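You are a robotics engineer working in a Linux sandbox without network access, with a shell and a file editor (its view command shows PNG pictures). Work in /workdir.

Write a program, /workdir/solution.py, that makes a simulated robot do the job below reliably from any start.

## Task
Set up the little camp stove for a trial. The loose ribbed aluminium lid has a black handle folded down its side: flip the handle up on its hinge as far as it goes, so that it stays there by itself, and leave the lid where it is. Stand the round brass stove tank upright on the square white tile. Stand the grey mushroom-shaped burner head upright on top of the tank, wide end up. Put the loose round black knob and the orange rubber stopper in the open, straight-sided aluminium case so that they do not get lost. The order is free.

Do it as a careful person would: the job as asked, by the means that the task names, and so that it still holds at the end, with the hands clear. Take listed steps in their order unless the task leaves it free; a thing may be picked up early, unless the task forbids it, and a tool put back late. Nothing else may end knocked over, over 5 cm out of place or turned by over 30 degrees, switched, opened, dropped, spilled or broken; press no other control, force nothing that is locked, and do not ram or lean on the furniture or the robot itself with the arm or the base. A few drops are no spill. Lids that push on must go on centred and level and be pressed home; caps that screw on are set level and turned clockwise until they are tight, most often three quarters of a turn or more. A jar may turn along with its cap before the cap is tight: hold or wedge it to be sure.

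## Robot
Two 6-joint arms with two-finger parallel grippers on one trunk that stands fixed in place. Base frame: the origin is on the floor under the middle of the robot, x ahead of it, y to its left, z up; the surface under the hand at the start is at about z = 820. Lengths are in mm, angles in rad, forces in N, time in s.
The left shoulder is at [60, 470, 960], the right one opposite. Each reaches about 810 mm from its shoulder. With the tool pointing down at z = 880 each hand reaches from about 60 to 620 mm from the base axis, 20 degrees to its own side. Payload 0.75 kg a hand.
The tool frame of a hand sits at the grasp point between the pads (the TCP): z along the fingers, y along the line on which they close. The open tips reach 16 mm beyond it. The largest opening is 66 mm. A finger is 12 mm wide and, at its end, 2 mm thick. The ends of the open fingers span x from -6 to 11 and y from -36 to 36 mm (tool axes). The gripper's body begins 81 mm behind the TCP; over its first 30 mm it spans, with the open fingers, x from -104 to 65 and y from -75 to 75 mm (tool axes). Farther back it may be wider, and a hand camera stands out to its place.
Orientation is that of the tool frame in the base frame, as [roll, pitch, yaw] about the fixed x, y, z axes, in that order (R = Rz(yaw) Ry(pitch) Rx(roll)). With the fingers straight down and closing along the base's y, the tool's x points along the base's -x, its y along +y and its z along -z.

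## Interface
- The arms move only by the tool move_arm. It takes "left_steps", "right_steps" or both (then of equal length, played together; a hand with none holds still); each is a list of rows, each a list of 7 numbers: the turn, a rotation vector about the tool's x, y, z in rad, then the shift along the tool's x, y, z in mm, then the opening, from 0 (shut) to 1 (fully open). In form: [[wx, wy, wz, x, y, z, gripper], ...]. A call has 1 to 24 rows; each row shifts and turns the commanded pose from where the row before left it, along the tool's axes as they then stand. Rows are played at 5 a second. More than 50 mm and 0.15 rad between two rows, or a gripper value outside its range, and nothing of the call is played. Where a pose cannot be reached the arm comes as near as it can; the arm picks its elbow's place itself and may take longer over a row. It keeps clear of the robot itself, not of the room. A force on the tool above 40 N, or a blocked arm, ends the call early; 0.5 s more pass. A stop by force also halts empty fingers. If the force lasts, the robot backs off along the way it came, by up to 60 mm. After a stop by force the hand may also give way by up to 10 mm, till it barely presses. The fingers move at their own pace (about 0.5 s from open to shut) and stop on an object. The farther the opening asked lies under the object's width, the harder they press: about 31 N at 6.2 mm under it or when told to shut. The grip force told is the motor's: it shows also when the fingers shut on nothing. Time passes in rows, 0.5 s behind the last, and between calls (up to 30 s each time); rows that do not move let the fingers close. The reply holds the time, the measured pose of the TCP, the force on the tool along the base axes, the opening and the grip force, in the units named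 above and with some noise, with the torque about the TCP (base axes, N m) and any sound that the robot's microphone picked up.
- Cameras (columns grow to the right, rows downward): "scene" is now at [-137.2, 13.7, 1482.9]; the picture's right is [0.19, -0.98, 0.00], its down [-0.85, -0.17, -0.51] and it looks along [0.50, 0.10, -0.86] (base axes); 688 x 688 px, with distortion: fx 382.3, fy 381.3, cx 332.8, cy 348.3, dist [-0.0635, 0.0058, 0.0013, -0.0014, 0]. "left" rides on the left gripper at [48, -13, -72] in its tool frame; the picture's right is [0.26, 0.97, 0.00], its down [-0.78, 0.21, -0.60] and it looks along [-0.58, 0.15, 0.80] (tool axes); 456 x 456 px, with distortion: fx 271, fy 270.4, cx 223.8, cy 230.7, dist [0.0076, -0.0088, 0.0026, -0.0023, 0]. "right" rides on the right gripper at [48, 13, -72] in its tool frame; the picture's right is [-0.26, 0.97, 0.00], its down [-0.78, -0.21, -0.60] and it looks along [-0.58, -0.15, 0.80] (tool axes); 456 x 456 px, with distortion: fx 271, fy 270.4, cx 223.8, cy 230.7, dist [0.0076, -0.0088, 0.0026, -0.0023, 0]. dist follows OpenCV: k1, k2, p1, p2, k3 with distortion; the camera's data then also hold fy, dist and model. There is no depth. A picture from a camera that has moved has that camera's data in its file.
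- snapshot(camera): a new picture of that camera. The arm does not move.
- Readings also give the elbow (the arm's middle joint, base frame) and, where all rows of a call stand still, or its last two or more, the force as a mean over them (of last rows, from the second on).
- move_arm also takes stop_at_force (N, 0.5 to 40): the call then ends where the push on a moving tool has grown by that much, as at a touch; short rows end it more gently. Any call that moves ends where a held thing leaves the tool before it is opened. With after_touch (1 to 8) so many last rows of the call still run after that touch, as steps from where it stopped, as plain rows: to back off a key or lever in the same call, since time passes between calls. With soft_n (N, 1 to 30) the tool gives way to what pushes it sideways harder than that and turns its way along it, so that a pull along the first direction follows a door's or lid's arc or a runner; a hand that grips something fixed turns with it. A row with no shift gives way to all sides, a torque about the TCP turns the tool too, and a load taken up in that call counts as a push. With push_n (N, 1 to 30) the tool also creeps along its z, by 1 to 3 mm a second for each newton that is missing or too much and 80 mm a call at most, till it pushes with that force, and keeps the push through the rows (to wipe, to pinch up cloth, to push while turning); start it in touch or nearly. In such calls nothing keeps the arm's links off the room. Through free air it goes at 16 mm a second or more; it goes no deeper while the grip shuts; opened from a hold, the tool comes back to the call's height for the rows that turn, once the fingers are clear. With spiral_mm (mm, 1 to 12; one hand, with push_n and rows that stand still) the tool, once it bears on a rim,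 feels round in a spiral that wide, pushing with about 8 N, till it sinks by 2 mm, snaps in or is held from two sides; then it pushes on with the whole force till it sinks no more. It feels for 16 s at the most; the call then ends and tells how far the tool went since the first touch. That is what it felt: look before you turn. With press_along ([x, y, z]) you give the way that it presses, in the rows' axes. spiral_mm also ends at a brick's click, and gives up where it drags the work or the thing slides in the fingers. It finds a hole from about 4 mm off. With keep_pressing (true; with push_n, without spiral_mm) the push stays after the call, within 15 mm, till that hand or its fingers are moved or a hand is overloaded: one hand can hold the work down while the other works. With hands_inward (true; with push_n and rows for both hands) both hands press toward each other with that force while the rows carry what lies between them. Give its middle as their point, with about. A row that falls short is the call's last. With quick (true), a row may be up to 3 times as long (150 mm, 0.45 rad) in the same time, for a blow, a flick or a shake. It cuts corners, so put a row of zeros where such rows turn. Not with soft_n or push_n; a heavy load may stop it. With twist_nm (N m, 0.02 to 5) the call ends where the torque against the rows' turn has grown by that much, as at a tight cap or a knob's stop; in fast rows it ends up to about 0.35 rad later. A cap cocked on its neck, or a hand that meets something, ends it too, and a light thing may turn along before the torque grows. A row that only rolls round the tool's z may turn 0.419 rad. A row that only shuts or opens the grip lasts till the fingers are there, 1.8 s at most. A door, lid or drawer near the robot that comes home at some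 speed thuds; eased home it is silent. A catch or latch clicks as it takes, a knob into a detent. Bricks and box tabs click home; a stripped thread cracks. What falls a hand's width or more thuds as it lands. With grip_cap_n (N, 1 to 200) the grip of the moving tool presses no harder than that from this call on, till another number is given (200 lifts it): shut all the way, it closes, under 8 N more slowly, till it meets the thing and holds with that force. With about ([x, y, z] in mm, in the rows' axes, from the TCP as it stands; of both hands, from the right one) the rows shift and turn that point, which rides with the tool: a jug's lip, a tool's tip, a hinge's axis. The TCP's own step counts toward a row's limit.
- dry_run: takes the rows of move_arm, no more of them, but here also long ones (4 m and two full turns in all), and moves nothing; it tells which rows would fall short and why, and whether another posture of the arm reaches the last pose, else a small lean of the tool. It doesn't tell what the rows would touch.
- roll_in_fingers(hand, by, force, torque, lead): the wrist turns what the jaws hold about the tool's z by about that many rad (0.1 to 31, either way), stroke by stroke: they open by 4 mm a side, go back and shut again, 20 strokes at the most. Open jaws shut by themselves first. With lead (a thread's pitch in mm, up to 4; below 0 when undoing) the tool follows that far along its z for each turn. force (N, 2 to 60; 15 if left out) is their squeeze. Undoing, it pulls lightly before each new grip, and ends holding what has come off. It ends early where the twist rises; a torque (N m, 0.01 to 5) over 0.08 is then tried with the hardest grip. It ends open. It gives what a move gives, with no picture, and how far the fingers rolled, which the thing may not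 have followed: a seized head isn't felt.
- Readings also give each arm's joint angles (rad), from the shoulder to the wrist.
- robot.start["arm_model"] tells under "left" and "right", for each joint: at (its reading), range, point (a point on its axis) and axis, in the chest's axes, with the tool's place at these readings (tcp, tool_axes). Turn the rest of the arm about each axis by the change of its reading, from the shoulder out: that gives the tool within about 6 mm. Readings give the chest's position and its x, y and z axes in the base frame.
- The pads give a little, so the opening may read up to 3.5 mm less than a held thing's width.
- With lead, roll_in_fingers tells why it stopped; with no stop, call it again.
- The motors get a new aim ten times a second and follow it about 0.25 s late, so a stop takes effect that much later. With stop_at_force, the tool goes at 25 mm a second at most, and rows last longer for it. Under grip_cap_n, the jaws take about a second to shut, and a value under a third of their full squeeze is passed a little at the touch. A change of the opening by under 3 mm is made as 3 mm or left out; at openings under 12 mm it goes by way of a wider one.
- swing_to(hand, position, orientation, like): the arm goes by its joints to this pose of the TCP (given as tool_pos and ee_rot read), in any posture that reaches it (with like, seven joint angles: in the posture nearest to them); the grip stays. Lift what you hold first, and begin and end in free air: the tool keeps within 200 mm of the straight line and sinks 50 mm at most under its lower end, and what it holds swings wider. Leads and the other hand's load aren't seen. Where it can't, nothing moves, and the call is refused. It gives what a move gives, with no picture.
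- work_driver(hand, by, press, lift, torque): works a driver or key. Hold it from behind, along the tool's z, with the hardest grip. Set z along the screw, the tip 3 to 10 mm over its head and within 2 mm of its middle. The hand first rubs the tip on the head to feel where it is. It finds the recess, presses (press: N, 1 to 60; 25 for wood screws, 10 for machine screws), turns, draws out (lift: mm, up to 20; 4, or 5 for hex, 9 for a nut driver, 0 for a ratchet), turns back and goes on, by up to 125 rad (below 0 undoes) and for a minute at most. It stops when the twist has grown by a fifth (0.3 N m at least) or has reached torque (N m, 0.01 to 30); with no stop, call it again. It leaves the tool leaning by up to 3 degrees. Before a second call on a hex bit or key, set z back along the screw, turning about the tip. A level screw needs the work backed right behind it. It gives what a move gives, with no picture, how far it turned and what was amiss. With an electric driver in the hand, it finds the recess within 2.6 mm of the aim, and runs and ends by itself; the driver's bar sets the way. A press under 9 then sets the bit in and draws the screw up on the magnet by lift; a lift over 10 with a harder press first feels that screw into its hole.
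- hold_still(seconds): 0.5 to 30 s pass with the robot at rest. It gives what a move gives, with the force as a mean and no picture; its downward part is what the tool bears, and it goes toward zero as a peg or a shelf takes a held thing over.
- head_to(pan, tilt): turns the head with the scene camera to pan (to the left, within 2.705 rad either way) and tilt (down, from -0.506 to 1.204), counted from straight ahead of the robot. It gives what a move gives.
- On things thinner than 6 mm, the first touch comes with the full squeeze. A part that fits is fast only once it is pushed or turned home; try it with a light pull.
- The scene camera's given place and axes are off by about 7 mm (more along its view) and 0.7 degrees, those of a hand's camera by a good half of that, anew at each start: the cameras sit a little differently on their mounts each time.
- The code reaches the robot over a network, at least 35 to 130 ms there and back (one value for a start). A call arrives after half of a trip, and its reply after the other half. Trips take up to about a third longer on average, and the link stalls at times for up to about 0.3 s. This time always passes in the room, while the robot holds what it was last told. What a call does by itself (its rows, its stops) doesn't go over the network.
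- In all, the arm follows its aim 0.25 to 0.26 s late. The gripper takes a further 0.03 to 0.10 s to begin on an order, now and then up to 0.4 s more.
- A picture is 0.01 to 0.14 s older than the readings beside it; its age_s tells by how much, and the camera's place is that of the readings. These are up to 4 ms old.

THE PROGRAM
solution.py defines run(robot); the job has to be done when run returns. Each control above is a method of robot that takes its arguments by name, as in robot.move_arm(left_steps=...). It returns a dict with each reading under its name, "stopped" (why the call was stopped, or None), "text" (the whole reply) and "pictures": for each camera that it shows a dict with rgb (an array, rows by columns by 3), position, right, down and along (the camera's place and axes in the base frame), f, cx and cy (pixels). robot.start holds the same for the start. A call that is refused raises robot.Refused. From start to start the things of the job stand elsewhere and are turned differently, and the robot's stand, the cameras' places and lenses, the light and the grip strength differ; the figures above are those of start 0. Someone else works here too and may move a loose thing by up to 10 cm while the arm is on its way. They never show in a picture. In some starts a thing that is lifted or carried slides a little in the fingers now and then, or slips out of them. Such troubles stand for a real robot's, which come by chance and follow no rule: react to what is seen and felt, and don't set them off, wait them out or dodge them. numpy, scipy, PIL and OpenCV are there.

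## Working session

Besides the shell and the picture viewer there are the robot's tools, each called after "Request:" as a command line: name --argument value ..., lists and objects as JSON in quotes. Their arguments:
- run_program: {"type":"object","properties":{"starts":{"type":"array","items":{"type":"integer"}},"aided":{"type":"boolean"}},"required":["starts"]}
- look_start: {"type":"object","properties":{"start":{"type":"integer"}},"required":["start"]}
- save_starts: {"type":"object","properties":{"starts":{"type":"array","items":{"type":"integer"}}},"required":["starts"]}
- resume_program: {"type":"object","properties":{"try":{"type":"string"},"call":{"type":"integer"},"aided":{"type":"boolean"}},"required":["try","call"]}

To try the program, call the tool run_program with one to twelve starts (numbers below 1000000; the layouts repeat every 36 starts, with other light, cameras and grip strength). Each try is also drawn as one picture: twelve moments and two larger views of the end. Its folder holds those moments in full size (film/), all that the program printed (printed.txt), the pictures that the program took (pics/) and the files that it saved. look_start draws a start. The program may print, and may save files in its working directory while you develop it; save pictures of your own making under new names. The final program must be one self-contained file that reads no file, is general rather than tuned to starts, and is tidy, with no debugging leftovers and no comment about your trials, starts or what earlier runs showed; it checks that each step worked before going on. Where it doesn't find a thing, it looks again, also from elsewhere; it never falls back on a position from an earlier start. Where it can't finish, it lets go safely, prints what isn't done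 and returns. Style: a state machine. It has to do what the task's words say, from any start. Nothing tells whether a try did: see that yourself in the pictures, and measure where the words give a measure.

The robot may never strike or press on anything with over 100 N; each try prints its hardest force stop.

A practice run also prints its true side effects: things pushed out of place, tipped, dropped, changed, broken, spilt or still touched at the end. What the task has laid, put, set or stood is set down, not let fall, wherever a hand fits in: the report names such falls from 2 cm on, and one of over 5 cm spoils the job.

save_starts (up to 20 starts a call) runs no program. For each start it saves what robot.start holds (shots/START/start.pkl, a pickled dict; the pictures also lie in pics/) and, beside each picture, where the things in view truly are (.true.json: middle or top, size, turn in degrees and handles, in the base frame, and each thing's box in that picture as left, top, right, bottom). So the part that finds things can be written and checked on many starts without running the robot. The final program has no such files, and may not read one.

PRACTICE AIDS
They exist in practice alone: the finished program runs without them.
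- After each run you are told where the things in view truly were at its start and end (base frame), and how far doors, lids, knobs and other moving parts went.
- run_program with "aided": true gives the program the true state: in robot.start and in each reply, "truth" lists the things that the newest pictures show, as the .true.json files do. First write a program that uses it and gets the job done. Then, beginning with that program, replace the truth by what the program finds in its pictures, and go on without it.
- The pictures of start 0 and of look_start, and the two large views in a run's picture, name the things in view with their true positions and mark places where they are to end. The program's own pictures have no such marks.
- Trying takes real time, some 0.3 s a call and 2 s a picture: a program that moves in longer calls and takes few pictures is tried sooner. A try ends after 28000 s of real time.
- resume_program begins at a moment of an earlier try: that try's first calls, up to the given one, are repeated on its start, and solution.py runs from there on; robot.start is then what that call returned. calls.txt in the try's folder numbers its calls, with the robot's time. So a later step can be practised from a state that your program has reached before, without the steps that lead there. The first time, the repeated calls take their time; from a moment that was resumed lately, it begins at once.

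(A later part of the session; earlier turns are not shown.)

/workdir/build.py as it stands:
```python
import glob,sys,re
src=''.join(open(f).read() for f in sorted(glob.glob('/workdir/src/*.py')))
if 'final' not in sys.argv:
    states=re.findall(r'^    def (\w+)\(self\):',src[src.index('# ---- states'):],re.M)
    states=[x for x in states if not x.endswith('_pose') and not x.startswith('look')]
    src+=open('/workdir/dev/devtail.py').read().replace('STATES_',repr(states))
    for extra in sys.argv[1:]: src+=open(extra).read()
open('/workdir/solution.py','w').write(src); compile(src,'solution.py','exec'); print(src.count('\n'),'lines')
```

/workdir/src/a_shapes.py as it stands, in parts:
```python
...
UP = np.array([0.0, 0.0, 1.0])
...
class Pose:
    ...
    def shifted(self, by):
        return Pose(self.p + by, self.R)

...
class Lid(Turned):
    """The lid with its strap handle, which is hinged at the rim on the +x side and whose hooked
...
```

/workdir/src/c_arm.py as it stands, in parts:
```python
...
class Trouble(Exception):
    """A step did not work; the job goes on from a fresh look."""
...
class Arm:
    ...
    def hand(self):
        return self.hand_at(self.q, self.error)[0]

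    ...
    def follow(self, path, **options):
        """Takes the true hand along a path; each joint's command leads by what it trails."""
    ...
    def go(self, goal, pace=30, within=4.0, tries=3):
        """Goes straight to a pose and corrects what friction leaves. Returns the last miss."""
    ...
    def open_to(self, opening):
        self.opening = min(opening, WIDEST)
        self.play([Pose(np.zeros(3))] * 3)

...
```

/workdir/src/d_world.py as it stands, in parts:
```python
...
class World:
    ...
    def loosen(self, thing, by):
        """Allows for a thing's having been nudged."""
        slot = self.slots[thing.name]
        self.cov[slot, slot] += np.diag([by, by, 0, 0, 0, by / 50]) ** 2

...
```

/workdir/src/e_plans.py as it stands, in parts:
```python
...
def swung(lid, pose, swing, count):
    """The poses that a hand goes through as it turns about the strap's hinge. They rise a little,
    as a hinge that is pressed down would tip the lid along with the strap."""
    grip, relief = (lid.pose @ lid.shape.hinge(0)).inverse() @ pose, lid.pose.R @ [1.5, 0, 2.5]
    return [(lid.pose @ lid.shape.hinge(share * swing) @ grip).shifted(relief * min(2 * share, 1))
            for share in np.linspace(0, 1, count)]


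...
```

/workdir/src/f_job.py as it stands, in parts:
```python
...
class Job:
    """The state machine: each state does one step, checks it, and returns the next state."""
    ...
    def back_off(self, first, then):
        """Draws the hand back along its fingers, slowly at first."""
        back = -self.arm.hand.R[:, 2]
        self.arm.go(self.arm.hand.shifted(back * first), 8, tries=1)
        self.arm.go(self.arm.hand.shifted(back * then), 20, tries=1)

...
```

```bash
cd /workdir && cat src/d_world.py src/e_plans.py
```

```text
# ---------------------------------------------------------------- the world

Fit = namedtuple("Fit", "change cov support")


class World:
    """What is known of the things, the arms and the scene camera, as one Kalman filter."""
    SCENE_SPREAD = np.r_[7, 7, 7, np.radians([0.8] * 3)]
    ARM_SPREAD = np.r_[np.radians([1.0, 1.3, 0.8, 2.5, 2.5, 2.8]), 3, 3, 3]
    NUDGE_SPREAD = np.r_[1.2, 1.2, 1.2, np.radians([0.3] * 3)]
    BENCH = np.array([[170, -420], [620, 520]])
    SUPPORT = 0.42  # the share of an outline that must lie on edges for a thing to count as seen

    def __init__(self, robot):
        self.robot, self.things = robot, make_things()
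        self.arms = {side: Arm(robot, side) for side in ("left", "right")}
        self.scene_error = np.zeros(6)
        arm = np.r_[self.ARM_SPREAD, self.NUDGE_SPREAD]
        spreads = {"scene": self.SCENE_SPREAD, "left": arm, "right": arm,
                   **{name: np.ones(6) for name in self.things}}
        ends = np.cumsum([len(spread) for spread in spreads.values()])
        self.slots = {name: slice(end - len(spreads[name]), end) for name, end in zip(spreads, ends)}
        self.cov = np.diag(np.concatenate(list(spreads.values())) ** 2)
        self.seen = []

    @property
    def resting(self):
        return [thing for thing in self.things.values() if thing.pose and not thing.holder]

    def put(self, thing, pose, spread):
        """Starts anew on a thing that rests at about this pose."""
        slot = self.slots[thing.name]
        self.cov[slot] = self.cov[:, slot] = 0
        self.cov[slot, slot] = np.diag([spread, spread, 0.1, 0.002, 0.002, 0.15]) ** 2
        thing.pose = pose

    def loosen(self, thing, by):
        """Allows for a thing's having been nudged."""
        slot = self.slots[thing.name]
        self.cov[slot, slot] += np.diag([by, by, 0, 0, 0, by / 50]) ** 2

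    def drift(self, arm):
        """The hand's last nudge fades as the posture changes."""
        keep = 0.95 * np.exp(-norm(arm.q - arm.q_seen) / 0.5)
        slot = slice(self.slots[arm.side].stop - 6, self.slots[arm.side].stop)
        self.cov[slot] *= keep
        self.cov[:, slot] *= keep
        self.cov[slot, slot] += (1 - keep ** 2) * np.diag(self.NUDGE_SPREAD ** 2)
        arm.error[9:] *= keep
        arm.q_seen = arm.q

    def aim(self, camera, picture, change):
        """Sets the picture's pose for a change of the state. Returns the point about which the
        camera is nudged, and how the state nudges it."""
        slot, jacobian = self.slots[camera], np.zeros((6, len(self.cov)))
        if camera == "scene":
            picture.pose, jacobian[:, slot] = picture.told.nudged(self.scene_error + change[slot]), np.eye(6)
            return picture.pose.p, jacobian
        arm = self.arms[camera]
        hand, jacobian[:, slot] = arm.hand_at(arm.q, arm.error + change[slot])
        picture.pose = hand @ arm.mount
        return hand.p, jacobian

    def rough_change(self, camera, picture, things):
        """While a hand's error is little known: the change that lays all things on their images."""
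        change = np.zeros(len(self.cov))
        pivot, jacobian = self.aim(camera, picture, change)
        cov = jacobian @ self.cov @ jacobian.T
        if camera == "scene" or not things or np.trace(cov[3:, 3:]) < 0.018 ** 2:
            return change
        root = np.linalg.cholesky(cov + np.diag([25, 25, 0, 0, 0, 0]))
        models = []
        for thing in things:
            points, normals, _ = picture.outline(thing, thing.pose, spacing=9)
            likeness = cv2.GaussianBlur(picture.likeness(thing), (0, 0), 4)
            models.append((thing.pose.out(thing.shape.core[::2]), likeness, points, normals))

        def cost(samples):
            nudges = samples @ root.T
            back, total = turn(-nudges[:, 3:]), 0.01 * (samples ** 2).sum(1)
            places = pivot - (back @ (pivot + nudges[:, :3])[..., None])[..., 0]
            for core, likeness, points, normals in models:
                total -= 0.5 * likeness[picture.index(picture.project(carried(core, places, back)))].mean(1)
                if len(points):
                    total -= picture.edge_score(picture.project(carried(points, places, back)), normals)
            return total

        sample = minimise(cost, [-3] * 6, [3] * 6, count=800, rounds=14)[1]
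        return self.cov @ jacobian.T @ np.linalg.solve(cov, root @ sample)

    def fit(self, camera, picture, things, start=None):
        solids, support = [thing for thing in self.things.values() if thing.pose], {}

        def measure(change, spread):
            pivot, jacobian = self.aim(camera, picture, change)
            for thing in things:
                slot = self.slots[thing.name]
                pose = thing.pose.nudged(change[slot])
                points, normals, _ = picture.outline(thing, pose, solids)
                support[thing] = 0.0
                if len(points) > 8:
                    edges = picture.edges(points, normals, spread, thing.shape.rough)
                    rows = -nudge_rows(points, edges.gains, pivot) @ jacobian
                    rows[:, slot] = nudge_rows(points, edges.gains, pose.p)
                    support[thing] = edges.matched.mean()
                    yield rows, edges

        spreads = (2, 1.3, 1, 1) if camera == "scene" else (4, 3, 2, 1.3, 1, 1)
        return Fit(*refine(self.cov, measure, spreads, start), support)

    def accept(self, camera, picture, fit):
        self.cov = (fit.cov + fit.cov.T) / 2
        self.scene_error += fit.change[self.slots["scene"]]
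        for side, arm in self.arms.items():
            arm.error += fit.change[self.slots[side]]
        for thing in self.resting:
            thing.pose = thing.pose.nudged(fit.change[self.slots[thing.name]])
        for thing in fit.support:
            thing.missing = thing.dropped = False
            self.seen.append(thing)
        self.prepare(camera, picture)

    def prepare(self, camera, picture):
        self.aim(camera, picture, np.zeros(len(self.cov)))
        for arm in self.arms.values():
            if arm.held:
                arm.held.pose = arm.hand @ arm.held.grip

    def floors(self, thing, places):
        """Sorts places by what the thing could rest on there: pairs of height and places."""
        free = np.ones(len(places), bool)
        for other in self.resting:
            if other is thing or other.missing or thing.pose and other.rests_on(thing):
                continue
            apart = norm(places - other.pose.p[:2])
            if other.seat and other.upright and thing.hold:
                yield other.floor, places[apart < other.seat.radius]
            free &= apart > 0.7 * (other.shape.radius + (thing.shape.radius if other.shape.height > 10 else 0))
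        yield TABLE, places[free]

    def seek(self, camera, picture, thing, least=0.7):
        """Looks for a thing that may not be where it was thought to be."""
        step = 3.0 if camera == "scene" else 1.5
        places = grid(*(np.arange(low, high, step) for low, high in self.BENCH.T))
        if thing.pose and not thing.dropped:
            places = places[norm(places - thing.pose.p[:2]) < 130]
        stances = [(yaw, 0.0) for yaw in thing.yaws]
        for tilt in thing.toppled if thing.pose else ():
            stances += [(yaw, tilt) for yaw in np.arange(1 if tilt == np.pi else 24) * np.pi / 12]
        found = sorted((match for floor, some in self.floors(thing, places)
                        for match in picture.search(thing, some, floor, stances)), key=lambda match: -match[0])
        before, cov, trials = thing.pose, self.cov.copy(), []
        riders = [other for other in self.resting if before and other.rests_on(thing)]
        for score, pose in found[:5]:
            if score > max(0.2, 0.6 * found[0][0]):
                self.put(thing, Pose(pose.p, before.R) if before and thing.name == "lid" else pose, 20)
                fit = self.fit(camera, picture, [thing])
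                trials.append((fit.support[thing] + 0.3 * score, thing.pose, fit))
        merit, pose, fit = max(trials, key=lambda trial: trial[0], default=(0, None, None))
        if merit < least:
            thing.pose, self.cov = before, cov
            return self.prepare(camera, picture)
        thing.pose = pose
        self.accept(camera, picture, fit)
        for rider in riders:
            self.put(rider, rider.pose.shifted(thing.pose.p - before.p), 3)

    def look(self, camera, data=None):
        """Takes in a picture. Afterwards, seen lists the things that it showed."""
        picture = Picture(data or self.robot.snapshot(camera=camera)["pictures"][camera])
        self.seen, arm = [], self.arms.get(camera)
        if arm:
            arm.q = arm.solve(picture.told @ arm.told_mount.inverse(), arm.q, np.zeros(15))
            self.drift(arm)
            if arm.gap > 30 and arm.gap > arm.opening - 1:
                arm.find_mount(picture)
            arm.mask_fingers(picture)
            if arm.held and arm.find_grip(picture):
                self.seen.append(arm.held)
        self.prepare(camera, picture)
        for other in self.arms.values():
            if other is not arm:
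                picture.mask_balls(*other.balls())
        for thing in self.resting:
            self.loosen(thing, 0.2)
        solids = [thing for thing in self.things.values() if thing.pose]
        shares = {thing: picture.outline(thing, thing.pose, solids)[2] for thing in self.resting}
        things = [thing for thing, share in shares.items() if share > 0.2 and not thing.dropped]
        start = self.rough_change(camera, picture, things)
        fit = self.fit(camera, picture, things, start)
        while things and min(fit.support.values()) < self.SUPPORT:
            things.remove(min(things, key=fit.support.get))
            fit = self.fit(camera, picture, things, start if things else None)
        self.accept(camera, picture, fit)
        for thing, share in shares.items():
            thing.missing |= share > 0.45 and thing not in things
        for thing in self.things.values():
            if thing.missing and not thing.holder:
                self.seek(camera, picture, thing)
            elif thing in things and shares[thing] > 0.45 and fit.support[thing] < 0.68:
                self.seek(camera, picture, thing, least=fit.support[thing] + 0.36)
        return picture

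    def find_strap(self, picture, yaw_range, opened_range=(0.0, Lid.STOP + 0.05)):
        """Fits the lid's turn and the strap's angle. Tells whether the strap showed clearly."""
        lid = self.things["lid"]
        shape, eye = lid.shape, picture.pose.p

        def cost(samples):
            yaws = turn(samples[:, :1] * UP) @ lid.pose.R
            axes = yaws @ turn(samples[:, 1:] * [0, 1, 0])
            points = carried(shape.strap, lid.pose.p + yaws @ shape.hinge(0).p, axes)
            normals = np.cross(shape.tangents @ axes.swapaxes(1, 2), eye - points)
            normals *= np.sign((normals * (shape.outwards @ axes.swapaxes(1, 2))).sum(2))[..., None]
            faces = np.cross(shape.tangents, shape.outwards) @ axes.swapaxes(1, 2)
            points += shape.HALF_THICKNESS * faces * np.sign((faces * normals).sum(2))[..., None]
            hidden = shape.hides(lid.pose.into(points.reshape(-1, 3)), lid.pose.into(eye))
            shown = picture.shows(points) & ~hidden.reshape(len(samples), -1)
            return -(picture.darker_inside(points, normals, 1.5) * shown).sum(1) / (shown.sum(1) + 15)

        least, (yaw, opened) = minimise(cost, [-yaw_range, opened_range[0]], [yaw_range, opened_range[1]],
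                                        count=150 + int(150 * yaw_range), rounds=7)
        clear = -least > 0.3 + yaw_range / 30
        if clear:
            lid.pose, shape.opened = lid.pose.nudged([0, 0, 0, 0, 0, yaw]), opened
        return clear


# ---------------------------------------------------------------- plans

Move = namedtuple("Move", "cost arm angles goal up")
Stroke = namedtuple("Stroke", "cost arm angles swing last")
View = namedtuple("View", "cost arm pose")


def grasp_poses(thing, yaw, lean):
    """The hand's places and axes for taking a thing with these angles."""
    axes = hand_axes(yaw, lean)
    pad = thing.pose.out(UP * (thing.hold.height - thing.shape.height / 2))
    pad[2] = max(pad[2], thing.base + thing.hold.depth + 6)
    return pad - axes @ (TIP - UP * thing.hold.depth), axes


def place_poses(move, thing, grip, settings):
    """The hand's places and axes for setting a thing down on the move's goal, or on the bench.
    Settings are rows of x, y, drop, the hand's roll, and two angles by which the thing tilts."""
    x, y, drop, roll, lean, side = settings.T
    up = DOWN @ grip.R @ move.up
    level = turn(unit(np.cross(up, UP)) * np.arccos(np.clip(up[2], -1, 1))) @ DOWN
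    seat = np.r_[move.goal.pose.p[:2], move.goal.floor] if move.goal else UP * TABLE
    middles = seat + np.stack([x, y, drop], -1)
    axes = hand_axes(move.arm.radial(middles) + roll, lean, side) @ DOWN @ level
    middles[..., 2] += thing.shape.middle_height(np.arccos(np.clip((axes @ grip.R)[..., 2, 2], -1, 1)))
    return middles - axes @ grip.p, axes


def pinch_pose(lid, yaw, lean):
    """The hand's pose with its fingertips astride the strap's hook; the angles are the lid's."""
    shape, axes = lid.shape, lid.pose.R @ turn([0, lean, 0]) @ hand_axes(yaw)
    depth = min(3.3 + 10 * shape.opened, 6)
    return Pose(lid.pose.out(shape.hinge(shape.opened).out(shape.HOOK)) - axes @ (TIP - UP * depth), axes)


def swung(lid, pose, swing, count):
    """The poses that a hand goes through as it turns about the strap's hinge. They rise a little,
    as a hinge that is pressed down would tip the lid along with the strap."""
    grip, relief = (lid.pose @ lid.shape.hinge(0)).inverse() @ pose, lid.pose.R @ [1.5, 0, 2.5]
    return [(lid.pose @ lid.shape.hinge(share * swing) @ grip).shifted(relief * min(2 * share, 1))
            for share in np.linspace(0, 1, count)]


def crowding(room, wanted=12.0):
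    return 10 * (over(wanted, room) / wanted) ** 2 + 8 * over(2.5, room)


def cheapest(plans):
    return min((plan for plan in plans if plan.cost < Planner.LIMIT), key=lambda plan: plan.cost, default=None)


class Planner:
    """Chooses arms, angles and ways by the cost of reach and of crowding."""
    LEANS = (-0.8, -0.3, -0.15, 0.0, 0.15, 0.3, 0.45, 0.6, 0.8)
    RELAY = 9.0  # the cost of setting a thing down on the bench and taking it anew
    STACK = 22.0  # the cost of putting the stopper on the knob rather than beside it
    LIMIT = 110.0
    RELEASE = 4.0  # how far the fingers open in the case

    def __init__(self, world):
        self.world, self.things = world, world.things
        self.front = np.inf  # the bench is known to reach this near

    def other(self, arm):
        return next(other for other in self.world.arms.values() if other is not arm)

    def room(self, points, ignore=()):
        """For each set of points, how near it comes to the resting things."""
        room, low, high = np.full(len(points), 60.0), points.min(0), points.max(0)
        for thing in self.world.resting:
            near = thing.distance(np.clip(thing.pose.p, low, high)) < 60
            if thing not in ignore and near.any():
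                room = np.minimum(room, thing.distance(points[:, near]).min(1))
        return room

    def strain(self, arm, places, axes, points):
        """The cost of reaching far, of a bent or twisted wrist, of grazing the bench, and of
        nearing what may lie behind the job."""
        stretch, radial = arm.stretch(places, axes), arm.radial(places)
        roll, tilt = abs(wrapped(hand_yaw(axes) - radial)), np.arccos(np.clip(-axes[:, 2, 2], -1, 1))
        inwards = -np.sin(tilt) * np.cos(bearing(axes[..., 2]) - radial)
        behind = max(thing.pose.p[0] for thing in self.world.resting) + 60
        return (over(stretch, 545) ** 2 / 250 + 4 * over(stretch, arm.REACH - 5)
                + 0.3 * roll ** 2 + 12 * tilt ** 2 + 200 * over(tilt, 0.88)
                + 150 * over(inwards, 0.35) + 60 * over(roll + tilt, arm.ROLL + 0.3)
                + 8 * over(TABLE + 3, points[..., 2].min(1)) + over(points[..., 0].max(1), behind) / 10)

    def trouble_at(self, arm, poses, cloud, ignore=(), wanted=12.0):
        """The cost of the worst of some poses."""
        places, axes = np.array([pose.p for pose in poses]), np.array([pose.R for pose in poses])
        points = carried(cloud, places, axes)
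        return (self.strain(arm, places, axes, points) + crowding(self.room(points, ignore), wanted)).max()

    def in_case(self, thing):
        case = self.things["case"]
        return bool(thing and thing.pose and case.pose and (thing is case or thing.inside(case)))

    @staticmethod
    def opening(thing):
        return min(thing.hold.width + 20, WIDEST)

    def grasps(self, arm, thing):
        """For each lean the best way to take the thing: (cost, yaw, lean)."""
        yaws = arm.radial(thing.pose.p) + np.linspace(-arm.ROLL, arm.ROLL, 41)
        if thing.lying:
            yaws = bearing(thing.pose.R[:, 2]) + np.array([0, np.pi])
        cloud, case = arm.cloud(self.opening(thing)), self.things["case"]
        under = [other for other in self.world.resting if thing.rests_on(other)]
        for lean in self.LEANS:
            places, axes = grasp_poses(thing, yaws, lean)
            points = carried(cloud, places, axes)
            room = self.room(points, [thing, self.things["tile"], *under])
            if self.in_case(thing):
                room = np.minimum(room, self.room_in_case(points))
            costs = self.strain(arm, places, axes, points) + crowding(room)
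            for best in np.argsort(costs)[:2 if thing.lying else 1]:
                yield costs[best], yaws[best], lean

    def room_in_case(self, points):
        """For each set of points, how near it comes to the case's wall."""
        case = self.things["case"]
        radius, above = norm(points[..., :2] - case.pose.p[:2]), points[..., 2] - case.top
        wall = np.where(above < 0, BORE - radius, np.hypot(over(BORE, radius), above))
        return np.where(radius > case.shape.radius + 25, 25, wall).min(1)

    def place(self, move, thing, grip):
        """The best way to set a held thing down: (cost, settings for place_poses)."""
        arm, goal, case, tile = move.arm, move.goal, self.things["case"], self.things["tile"]
        cloud = arm.cloud(thing.hold.width + (self.RELEASE if self.in_case(goal) else 12))
        first = not any(self.in_case(other) for other in self.world.resting if other not in (case, thing))

        def cost(settings):
            places, axes = place_poses(move, thing, grip, settings)
            points, skin = carried(cloud, places, axes), carried(grip.out(thing.shape.skin), places, axes)
            middles, total = places + axes @ grip.p, self.strain(arm, places, axes, points)
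            if self.in_case(goal):
                both = np.concatenate([points, skin], 1)
                wall, fall = self.room_in_case(both), middles[:, 2] - goal.floor - thing.shape.height / 2
                return (total + crowding(wall + 1, 8) + 15 * over(1.0, wall)
                        + crowding(self.room(both, [thing, goal, case]) + 1, 6)
                        + fall / 3 + 3 * over(fall, 14.5) + 15 * norm(settings[:, 4:]) ** 2
                        + first * over(20, norm(settings[:, :2])) / 3)
            total += crowding(self.room(points, [thing, goal, tile]))
            if goal:
                return total + crowding(self.room(skin, [thing, goal, tile]), 6)
            taker = arm if thing.fallen else self.other(arm)
            facing = ((axes @ grip.R)[:, :2, 2] * unit(taker.shoulder[:2] - middles[:, :2])).sum(1)
            return (total + crowding(self.room(skin, [thing]), 50) - 8 * thing.fallen * facing
                    + over(taker.stretch(middles, DOWN), 535) ** 2 / 400)

        if self.in_case(goal):
            high = np.array([35, 35, 20, arm.ROLL, 0.4, 0.4] if goal is case else [2, 2, 3, arm.ROLL, 0.3, 0.3])
            return minimise(cost, -high * [1, 1, 0, 1, 1, 1], high, count=120, rounds=14)
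        x, y = ((0, 0), (0, 0)) if goal else ((self.front + 25, self.front + 150), (-140, 140))
        return minimise(cost, [x[0], y[0], 0, -arm.ROLL, 0, 0], [x[1], y[1], 0, arm.ROLL, 0, 0],
                        count=30 if goal else 100, rounds=4)

    def options(self, thing, goal, grip):
        """Where a thing so gripped may go next: (goal, its own direction that is to point up,
        the cost of what then remains to be done)."""
        if thing.fallen:
            flank = unit(np.cross(UP, grip.R[1]))
            if thing.lying:
                yield None, UP, self.RELAY
            yield None, flank if flank @ grip.R[2] < 0 else -flank, 5 * self.RELAY
            return
        knob, up = self.things["knob"], thing.pose.R[2]
        if goal:
            yield goal, up, 0.0
        if self.in_case(goal) and self.in_case(knob) and knob is not thing and not knob.lying:
            yield knob, up, self.STACK
        yield None, up, self.RELAY

    def move(self, thing, goal):
        """The best arm and grasp for bringing a thing to its goal, or a step nearer to it."""
        best = Move(self.LIMIT, None, None, None, None)
        for arm in self.world.arms.values():
            grasps = sorted(self.grasps(arm, thing))
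            for cost, *angles in grasps if thing.fallen else grasps[:2]:
                grip = Pose(*grasp_poses(thing, *angles)).inverse() @ thing.pose
                for to, up, later in self.options(thing, goal, grip):
                    move = Move(cost + later, arm, angles, to, up)
                    if goal and not (to or thing.fallen) and move.cost < best.cost:
                        move = move._replace(cost=move.cost + self.second_leg(self.other(arm), thing, goal))
                    if move.cost < best.cost:
                        move = move._replace(cost=move.cost + self.place(move, thing, grip)[0])
                        best = min(best, move, key=lambda move: move.cost)
        return best if best.arm else None

    def second_leg(self, arm, thing, goal):
        """What it costs the other arm to set the thing on its goal."""
        yaw = bearing(thing.pose.R[:, 2])
        grip = Pose(*grasp_poses(thing, yaw, 0.15)).inverse() @ thing.pose
        return self.place(Move(0, arm, None, goal, thing.pose.R[2]), thing, grip)[0]

    def stroke(self):
        """The best way to swing the strap on; the last stroke goes a little beyond its stop."""
        lid = self.things["lid"]
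        rest, strokes = Lid.STOP + 0.03 - lid.shape.opened, []
        for arm in self.world.arms.values():
            for yaw, lean in grid([0, np.pi], [-0.05] if lid.shape.opened < 0.3 else np.arange(-3, 3) / 10):
                swing, start = min(rest, 0.68 - lean), pinch_pose(lid, yaw, lean)
                strap = start.into((lid.pose @ lid.shape.hinge(lid.shape.opened)).out(lid.shape.strap))
                cloud = np.r_[arm.cloud(26), strap[strap[:, 2] < 22]]
                cost = self.trouble_at(arm, swung(lid, start, swing, 4), cloud, [lid])
                cost += 12 * (swing < rest) + 5 * (yaw == 0)
                strokes.append(Stroke(cost, arm, (yaw, lean), swing, swing == rest))
        return cheapest(strokes)

    def view(self, point, distance, slant, yaws=np.arange(12) * np.pi / 6):
        """The best way to look at a point from so far, and slanting so much from straight above."""
        views = []
        for arm in self.world.arms.values():
            for yaw, lean in grid(yaws, np.clip(slant - np.array([0.65, 0.45, 0.25]), -0.15, 0.5)):
                axes, sight = hand_axes(yaw, lean), hand_axes(yaw, slant)[:, 2]
                pose = Pose(point - distance * sight - axes @ arm.mount.p, axes)
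                views.append(View(self.trouble_at(arm, [pose], arm.cloud(WIDEST), wanted=30), arm, pose))
        return cheapest(views)

    def way(self, arm, goal):
        """Corners of the lowest clear way from the hand to a pose: up, across and down."""
        cloud, margin = arm.cloud(WIDEST)[::2], 25
        if arm.held:
            cloud, margin = np.r_[cloud, arm.held.grip.out(arm.held.shape.skin)], 15
        start = arm.hand
        for height in [*np.arange(min(start.p[2], goal.p[2]), TABLE + 220, 10), TABLE + 220]:
            ends = [arm.reachable(end.shifted(UP * over(height, end.p[2]))) for end in (start, goal)]
            points = np.array([pose.out(cloud) for pose in (ends[0], *arm.line(*ends, 20))])
            if min(self.room(points).min(), points[..., 2].min() - TABLE) > margin:
                break
        return [*ends, goal]
```

```bash
cd /workdir && cat dev/x3.py dev/devtail.py dev/ed.py; ls runs | tail -30; ls dev
```

```text
def _tr(self,tag):
    a=self.arm; self.robot.snapshot(camera=a.side)
    h=_TRUTH.get('handle',{}); l=_TRUTH.get('lid',{})
    print(f'{tag:8s}',h.get('now'),'piv',h.get('pivot'),'lid',l.get('centre'),l.get('yaw'),'tilt',l.get('tilt'))
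def _choose(self):
    self.thing=self.things['lid']
    if self.tries['lid']>=5 or self.handle_open: return None
    return self.view_handle
Job.choose=_choose
_sw=Job.swing; _op=Arm.open_to
def _swing(self):
    _tr(self,'pinched')
    def op(a,o): _tr(self,'swung'); _op(a,o)
    Arm.open_to=op
    try: r=_sw(self)
    finally: Arm.open_to=_op
    _tr(self,'free'); return r
_swing.__name__='swing'; Job.swing=_swing
Job.undone=lambda self:[]


# ================================================================ development only
import pickle as _pickle, time as _time, traceback as _tb
np.set_printoptions(linewidth=200, suppress=True, precision=1)
_NAMES={'small brass stove tank':'tank','stove burner head':'head','rubber stopper':'stopper','stove knob':'knob','ribbed stove case':'case','ribbed stove case cover':'lid','glue drip tile':'tile','stove case handle':'handle'}
_LOG=open('log.txt','w'); _TRUTH={}
def _p(*a): print(*a,file=_LOG,flush=True)
class _Proxy:
    def __init__(s,r): s._r=r; s.start=r.start; s.Refused=r.Refused; s.log=[]; s.t=0; s.n=0
    def __getattr__(s,name):
        def call(**k):
            rep=getattr(s._r,name)(**k); s.log.append((name,k,rep)); s.t=rep.get('t',s.t); s.n+=1
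            for t in rep.get('truth') or []:
                if t['name'] in _NAMES: _TRUTH[_NAMES[t['name']]]=t
            if 'ound' in rep.get('text','') and 'sound' in rep['text'].lower(): _p('   SOUND',[l for l in rep['text'].split('\n') if 'sound' in l.lower()])
            return rep
        return call
def _wrap(cls,name,after):
    f=getattr(cls,name)
    def g(self,*a,**k):
        r=f(self,*a,**k); after(self,r,*a,**k); return r
    g.__name__=name; setattr(cls,name,g)
def _fit(w,r,*a,**k): w._sup=getattr(w,'_sup',[])+[r.support]
_wrap(World,'fit',_fit)
def _looked(w,pic,camera,data=None):
    s=' ; '.join(' '.join(f'{t.name[:2]}{v*100:.0f}' for t,v in x.items()) for x in w._sup[:1]+w._sup[1:][-1:]); w._sup=[]
    a=w.arms.get(camera); x=''
    if a and a.held: x=f' grip {a.held.grip.p} tilt {np.degrees(a.held.tilt):.1f} sup {pic._gs:.2f}'
    _p(f'  #{w.robot.n} look {camera}: {s}{x}',*(['MISSING']+m if (m:=[n for n,t in w.things.items() if t.missing]) else []))
    im=(255*(pic.rgb/255.)**.7).astype(np.uint8); solids=[t for t in w.things.values() if t.pose]
    for t in solids:
        for u,v in pic.project(pic.outline(t,t.pose,solids,4)[0]): cv2.circle(im,(int(u+.5),int(v+.5)),0,(255,0,0) if t.missing else (0,255,0),-1)
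    cv2.imwrite(f'ov{w.robot.n:03d}_{camera}.jpg',im[...,::-1],[1,93])
_wrap(World,'look',_looked)
def _pf(pic,r,*a,**k): pic._gs=max(r[1],getattr(pic,'_gs',0))
_wrap(Picture,'fit',_pf)
def _went(a,r,*x,**k): _p(f'    #{a.robot.n} {a.side[0]} at {a.hand.p} miss {a.reachable(x[0][-1]).p-a.hand.p} ang {np.degrees(norm(turn_of(x[0][-1].R@a.hand.R.T))):.1f} gap {a.gap} F {a.robot.log[-1][2][a.side+"_wrist_force"]}')
_wrap(Arm,'follow',_went)
def _strap(w,r,*a,**k):
    l=w.things['lid']; h=_TRUTH.get('handle',{}); _p(f'    strap {r} open {np.degrees(l.shape.opened):.1f} yaw {np.degrees(bearing(l.pose.R[:,0])):.1f} score {-w._least:.2f} true',h.get('now'),h.get('axis') and round(np.degrees(np.arctan2(-h['axis'][0],h['axis'][1]))%360-360,1),_TRUTH.get('lid',{}).get('centre'))
_min=minimise
def minimise(*a,**k):
    r=_min(*a,**k); World._least=r[0]; return r
_wrap(World,'find_strap',_strap)
def _opened(a,r,o): _p(f'    open {o:.1f} -> {a.gap}')
_wrap(Arm,'open_to',_opened)
def _state(name):
    f=getattr(Job,name)
    def g(self):
        _p(f'#{self.robot.n} t={self.robot.t} cpu={_time.process_time():.0f} {name.upper()}',self.thing.name if self.thing else '')
        if name=='approach': _p('   plan',round(self.plan.cost,1),self.plan.arm.side,self.plan.goal and self.plan.goal.name,np.degrees(self.plan.angles))
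        if name=='release': _p('   settings',self.settings[:3],np.degrees(self.settings[3:]),'thing',(self.arm.hand@self.thing.grip).p,'true',_TRUTH.get(self.thing.name,{}).get('centre'))
        if name=='pinch': _p('   plan',round(self.plan.cost,1),self.plan.arm.side,self.plan.angles,round(self.plan.swing,2))
        if name=='choose':
            _p('   est ',' '.join(f'{n[:2]}{t.pose.p}' for n,t in self.things.items() if t.pose))
            if _TRUTH: _p('   true',' '.join(f'{n[:2]}{np.array(_TRUTH[n]["centre"])}' for n in self.things if n in _TRUTH))
        try: return f(self)
        except Exception as e: _p('   TROUBLE',repr(e)); raise
    g.__name__=name; setattr(Job,name,g)
for _n in STATES_: _state(_n)
def run(robot):
    r=_Proxy(robot); t0=_time.time()
    try: Job(r).run()
    finally:
        _pickle.dump((r.start,r.log),open('log.pkl','wb')); print('calls',r.n,'t',r.t,'real %.0f cpu %.0f'%(_time.time()-t0,_time.process_time()))
def sub(f,a,b):
    s=open(f).read(); assert s.count(a)==1,(f,a,s.count(a)); open(f,'w').write(s.replace(a,b))
A,B,C,D,E,F=[f'/workdir/src/{n}.py' for n in('a_shapes','b_picture','c_arm','d_world','e_plans','f_job')]
011_start0
011_start1
011_start12
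011_start18
011_start6
011_start9
012_start10
012_start12
012_start15
012_start21
012_start22
012_start29
013_start11
013_start13
013_start17
013_start2
013_start25
013_start27
013_start28
013_start3
013_start32
013_start5
014_start1
014_start18
014_start19
014_start22
014_start34
014_start4
014_start7
014_start9
devtail.py
ds.py
ed.py
k0.py
lib.py
mounts.pkl
replay.py
s1.py
s2.py
s3.py
t1.py
t10.py
t11.py
t2.py
t3.py
t4.py
t5.py
t6.py
t7.py
t8.py
t9.py
u1.py
u2.py
u3.py
u4.py
u5.py
u6.py
u7.py
u8.py
u9.py
v0.py
x1.py
x2.py
x3.py
```

```bash
cd /workdir && for d in runs/014_*; do echo == $d; cat $d/printed.txt | cut -c1-170; done; cat runs/014_start7/log.txt | cut -c1-190
```

```text
== runs/014_start1
pinched  -0.0 piv [334.0, -211.0, 824.0] lid [390.0, -199.0, 849.0] -91.0 tilt 0
swung    42.5 piv [333.0, -213.0, 825.0] lid [390.0, -201.0, 850.0] -91.0 tilt 1
free     42.9 piv [334.0, -212.0, 824.0] lid [390.0, -201.0, 849.0] -91.0 tilt 0
pinched  43.1 piv [334.0, -212.0, 824.0] lid [390.0, -201.0, 849.0] -91.0 tilt 0
swung    90.0 piv [333.0, -211.0, 829.0] lid [390.0, -199.0, 853.0] -91.0 tilt 1
free     90.0 piv [335.0, -213.0, 824.0] lid [391.0, -200.0, 849.0] -90.0 tilt 0
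calls 43 t 92.2 real 155 cpu 25
== runs/014_start18
pinched  0.5 piv [384.0, -211.0, 824.0] lid [440.0, -199.0, 849.0] -90.0 tilt 0
swung    44.8 piv [384.0, -209.0, 830.0] lid [441.0, -195.0, 852.0] -89.0 tilt 3
free     45.2 piv [384.0, -205.0, 824.0] lid [440.0, -193.0, 849.0] -90.0 tilt 0
pinched  45.3 piv [384.0, -205.0, 824.0] lid [440.0, -193.0, 849.0] -90.0 tilt 0
swung    88.1 piv [383.0, -205.0, 824.0] lid [440.0, -194.0, 849.0] -92.0 tilt 0
free     88.1 piv [383.0, -205.0, 824.0] lid [440.0, -194.0, 849.0] -92.0 tilt 0
calls 42 t 89.3 real 146 cpu 23
== runs/014_start19
pinched  0.4 piv [334.0, -111.0, 824.0] lid [390.0, -98.0, 849.0] -90.0 tilt 0
swung    45.3 piv [334.0, -110.0, 829.0] lid [391.0, -97.0, 851.0] -89.0 tilt 2
free     46.8 piv [337.0, -109.0, 824.0] lid [393.0, -96.0, 849.0] -89.0 tilt 0
pinch: the fingers have not closed on the handle
pinched  47.0 piv [337.0, -109.0, 824.0] lid [393.0, -96.0, 849.0] -89.0 tilt 0
swung    90.0 piv [337.0, -107.0, 826.0] lid [393.0, -92.0, 852.0] -88.0 tilt 0
free     90.0 piv [337.0, -107.0, 824.0] lid [393.0, -92.0, 849.0] -87.0 tilt 0
calls 59 t 129.6 real 212 cpu 33
== runs/014_start22
pinched  -0.0 piv [334.0, -112.0, 824.0] lid [390.0, -100.0, 849.0] -90.0 tilt 0
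swung    42.4 piv [336.0, -112.0, 826.0] lid [393.0, -100.0, 850.0] -91.0 tilt 1
free     43.1 piv [338.0, -111.0, 824.0] lid [394.0, -99.0, 849.0] -91.0 tilt 0
pinched  43.5 piv [337.0, -109.0, 824.0] lid [394.0, -99.0, 849.0] -92.0 tilt 0
swung    90.0 piv [338.0, -108.0, 826.0] lid [395.0, -98.0, 850.0] -93.0 tilt 1
free     90.0 piv [338.0, -108.0, 824.0] lid [394.0, -98.0, 849.0] -93.0 tilt 0
calls 50 t 106.5 real 171 cpu 23
== runs/014_start34
pinched  -0.0 piv [334.0, -161.0, 824.0] lid [390.0, -149.0, 849.0] -91.0 tilt 0
swung    43.6 piv [335.0, -163.0, 828.0] lid [392.0, -151.0, 851.0] -92.0 tilt 2
free     45.0 piv [338.0, -162.0, 824.0] lid [395.0, -151.0, 849.0] -92.0 tilt 0
pinched  45.1 piv [339.0, -162.0, 824.0] lid [395.0, -151.0, 849.0] -91.0 tilt 0
swung    76.2 piv [340.0, -159.0, 830.0] lid [398.0, -147.0, 852.0] -91.0 tilt 3
free     79.0 piv [343.0, -158.0, 824.0] lid [400.0, -147.0, 849.0] -91.0 tilt 0
pinched  79.2 piv [344.0, -159.0, 824.0] lid [400.0, -147.0, 849.0] -91.0 tilt 0
swung    89.9 piv [344.0, -158.0, 827.0] lid [401.0, -146.0, 850.0] -91.0 tilt 1
free     90.0 piv [346.0, -158.0, 824.0] lid [402.0, -146.0, 849.0] -91.0 tilt 0
calls 64 t 129.4 real 208 cpu 31
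== runs/014_start4
pinched  -0.0 piv [334.0, -161.0, 824.0] lid [390.0, -149.0, 849.0] -90.0 tilt 0
swung    44.7 piv [335.0, -160.0, 830.0] lid [392.0, -147.0, 852.0] -90.0 tilt 3
free     45.5 piv [337.0, -160.0, 824.0] lid [393.0, -147.0, 849.0] -90.0 tilt 0
pinched  45.9 piv [337.0, -158.0, 824.0] lid [393.0, -146.0, 849.0] -91.0 tilt 0
swung    90.0 piv [336.0, -158.0, 828.0] lid [393.0, -145.0, 851.0] -90.0 tilt 2
free     90.0 piv [338.0, -158.0, 824.0] lid [394.0, -145.0, 849.0] -90.0 tilt 0
calls 44 t 93.4 real 151 cpu 24
== runs/014_start7
pinched  -0.0 piv [333.0, -110.0, 824.0] lid [389.0, -97.0, 849.0] -89.0 tilt 0
swung    45.3 piv [332.0, -105.0, 832.0] lid [389.0, -91.0, 853.0] -88.0 tilt 4
free     47.3 piv [337.0, -106.0, 824.0] lid [393.0, -91.0, 849.0] -88.0 tilt 0
pinched  47.5 piv [337.0, -105.0, 824.0] lid [393.0, -91.0, 849.0] -88.0 tilt 0
swung    90.0 piv [336.0, -101.0, 832.0] lid [390.0, -88.0, 860.0] -88.0 tilt 3
free     90.0 piv [346.0, -94.0, 824.0] lid [402.0, -83.0, 849.0] -91.0 tilt 0
calls 46 t 95.8 real 167 cpu 25
== runs/014_start9
pinched  0.1 piv [333.0, -211.0, 824.0] lid [389.0, -199.0, 849.0] -90.0 tilt 0
swung    43.6 piv [335.0, -211.0, 827.0] lid [391.0, -197.0, 851.0] -89.0 tilt 2
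free     44.8 piv [337.0, -208.0, 824.0] lid [393.0, -195.0, 849.0] -89.0 tilt 0
pinched  45.0 piv [337.0, -207.0, 824.0] lid [393.0, -194.0, 849.0] -90.0 tilt 0
swung    90.0 piv [340.0, -205.0, 832.0] lid [393.0, -192.0, 861.0] -89.0 tilt 5
free     85.9 piv [328.0, -208.0, 824.0] lid [383.0, -194.0, 849.0] -89.0 tilt 0
calls 39 t 89.0 real 158 cpu 25
#0 t=0 cpu=1 BEGIN 
  #0 look scene:  ; he84
  #0 look left: ti100 ta98 li100 ca83 st98 he93
  #0 look right: ta98 li89 ca68 kn97
#0 t=0 cpu=10 SURVEY 
    #2 l at [ 239.3  429.8 1058.7] miss [0.7 0.2 1.3] ang 1.0 gap 66.0 F [9.5, -3.5, 5.0]
    #4 r at [ 239.2 -431.  1059. ] miss [0.8 1.  1. ] ang 0.7 gap 66.0 F [9.1, 2.9, 4.3]
  #5 look scene: ti100 ta92 li92 ca94 st100 kn100 he83
    strap True open 0.6 yaw -168.0 score 0.64 true -0.0 -167.3 [390.0, -100.0, 849.0]
#5 t=23.1 cpu=13 VIEW_HANDLE lid
#5 t=23.1 cpu=13 PINCH lid
   plan 17.7 right (np.float64(3.141592653589793), np.float64(-0.05)) 0.73
    #6 r at [ 351.8 -107.4  941. ] miss [ 0.1  1.8 10.4] ang 1.6 gap 40.0 F [-12.5, -15.3, -4.3]
    #7 r at [ 351.6 -105.9  941.5] miss [0.3 0.3 9.9] ang 1.2 gap 40.0 F [2.0, 2.3, -6.1]
    #8 r at [ 351.9 -105.2  951.2] miss [ 0.  -0.5  0.2] ang 0.2 gap 40.0 F [1.4, 1.4, -7.5]
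  #9 look right: li74
    strap True open 0.0 yaw -167.4 score 0.52 true -0.0 -167.3 [390.0, -100.0, 849.0]
    #10 r at [ 350.7 -106.1  907.1] miss [-1.   0.7  0.4] ang 0.1 gap 24.0 F [4.0, 5.2, 5.3]
    #11 r at [ 349.9 -106.1  906.5] miss [-0.2  0.7  0.9] ang 0.3 gap 24.0 F [6.9, 8.0, 1.1]
  #12 look right: li73
    strap True open 0.0 yaw -167.0 score 0.49 true -0.0 -167.3 [390.0, -100.0, 849.0]
    #13 r at [ 347.8 -105.9  893.6] miss [ 1.  -0.  -2.1] ang 0.2 gap 24.0 F [1.0, 1.2, 5.0]
    #14 r at [ 348.2 -104.9  892. ] miss [ 0.6 -1.  -0.6] ang 0.3 gap 23.8 F [-6.4, -8.2, 4.0]
    open 0.0 -> 2.8
#16 t=40.8 cpu=14 SWING lid
    #17 r at [ 298.3 -115.9  891.4] miss [-0.3 -0.4 -1. ] ang 0.4 gap 2.8 F [4.6, 13.8, -4.0]
    open 24.0 -> 23.8
    #20 r at [ 285.5 -119.4  904.8] miss [0.1 0.1 1.3] ang 0.1 gap 23.8 F [5.4, 13.9, -5.1]
    #21 r at [ 270.2 -123.   924.4] miss [-0.1  0.1 -0.2] ang 0.1 gap 23.8 F [5.2, 12.7, -4.7]
#22 t=49.1 cpu=14 SURVEY lid
    #24 r at [ 238.8 -430.4 1058.9] miss [1.2 0.4 1.1] ang 1.1 gap 66.0 F [-7.6, 0.5, -9.1]
  #25 look scene: ti100 ta92 li93 ca93 st100 kn100 he84
    strap False open 41.8 yaw -167.0 score 0.30 true 47.3 -165.5 [393.0, -91.0, 849.0]
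    strap False open 41.8 yaw -167.0 score 0.28 true 47.3 -165.5 [393.0, -91.0, 849.0]
#25 t=55.9 cpu=17 VIEW_HANDLE lid
    #26 r at [ 327.5 -181.   907.4] miss [-2.4  2.9  3.1] ang 1.0 gap 66.0 F [-9.1, -10.5, 0.6]
  #27 look right: ta98 li84 ca93 kn100 he91
    strap True open 46.7 yaw -164.8 score 0.49 true 47.3 -165.5 [393.0, -91.0, 849.0]
#27 t=63.4 cpu=20 PINCH lid
   plan 3.0 right (np.float64(3.141592653589793), np.float64(-0.3)) 0.79
    #28 r at [ 330.2 -104.1  940.3] miss [-1.3 -3.1 -0.6] ang 0.4 gap 40.0 F [-14.7, -17.5, -4.2]
  #29 look right: li96 kn85
    strap True open 46.7 yaw -165.5 score 0.36 true 47.3 -165.5 [393.0, -91.0, 849.0]
    #30 r at [ 318.8 -107.5  901.7] miss [-2.5 -1.6 -4.1] ang 0.7 gap 24.0 F [10.0, 12.2, 1.1]
    #31 r at [ 315.4 -108.8  891.2] miss [ 0.9 -0.3  6.4] ang 0.7 gap 24.0 F [2.5, 3.1, 5.6]
    #32 r at [ 314.7 -109.7  894.5] miss [1.7 0.6 3.1] ang 0.6 gap 24.0 F [2.2, 4.0, -6.4]
  #33 look right: li91 kn90
    strap False open 46.7 yaw -165.5 score 0.27 true 47.3 -165.5 [393.0, -91.0, 849.0]
    #34 r at [ 312.7 -108.9  884.4] miss [-1.  -1.5 -2. ] ang 0.4 gap 24.0 F [8.5, 10.6, 1.2]
    #35 r at [ 312.  -109.4  883.2] miss [-0.3 -1.  -0.8] ang 0.4 gap 24.0 F [2.8, 2.9, 5.0]
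    open 0.0 -> 2.6
#37 t=81.0 cpu=22 SWING lid
    #38 r at [ 277.2 -119.7  854.2] miss [-0.8  0.7 -2. ] ang 0.4 gap 2.6 F [2.8, 7.6, 0.4]
    open 24.0 -> 23.6
    #41 r at [ 268.9 -121.2  873.4] miss [-1.3 -0.8 -1.7] ang 0.7 gap 23.6 F [4.8, 12.5, -6.0]
    #42 r at [ 257.1 -124.9  894.7] miss [0.3 0.8 0.7] ang 0.2 gap 23.6 F [3.8, 9.2, -7.3]
#43 t=89.2 cpu=22 SURVEY lid
    #45 r at [ 239.2 -431.1 1059.4] miss [0.8 1.1 0.6] ang 1.3 gap 66.0 F [-6.8, -0.6, -8.9]
  #46 look scene: ti100 ta94 li52 ca94 st100 kn100 he83 ; li95
    strap True open 90.9 yaw -167.7 score 0.53 true 90.0 -169.0 [402.0, -83.0, 849.0]
```

```bash
cd /workdir && cat > dev/x4.py <<'EOF'

def _tr(self,tag):
    a=self.arm; self.robot.snapshot(camera=a.side)
    h=_TRUTH.get('handle',{}); l=_TRUTH.get('lid',{})
    c=np.array(l.get('centre')); self._c0=getattr(self,'_c0',c); d=c-self._c0
    print(f'{tag} {h.get("now")} h{h.get("pivot")[2]-824:.0f} ({d[0]:.0f},{d[1]:.0f},{d[2]:.0f}) t{l.get("tilt")}',end=' | ' if tag!='F' else '\n')
def _choose(self):
    self.thing=self.things['lid']
    if self.tries['lid']>=5 or self.handle_open: return None
    return self.view_handle
Job.choose=_choose
def _swing(self):
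    _tr(self,'P')
    arm, lid = self.arm, self.thing
    path = swung(lid, arm.hand, self.plan.swing+(0.02 if self.plan.last else 0), 2 + int(self.plan.swing / 0.05))
    self.world.loosen(lid, 6)
    self.swung_home = False
    arm.follow(path[1:])
    _tr(self,'S')
    miss=path[-1].p-arm.hand.p
    arm.go(path[-1].shifted(-UP*3.5),3,within=1.2,tries=2)
    _tr(self,'L')
    if arm.gap < 1:
        raise Trouble("the handle has slipped from the fingers")
    lid.shape.opened, self.swung_home = min(lid.shape.opened + self.plan.swing, Lid.STOP), self.plan.last
    for g in (7,12,18,24): arm.open_to(g)
    _tr(self,'O')
    self.back_off(20, 25)
    _tr(self,'F')
    return self.survey
_swing.__name__='swing'; Job.swing=_swing
Job.undone=lambda self:[]
EOF
python3 build.py dev/x4.py
```

```text
1721 lines
```

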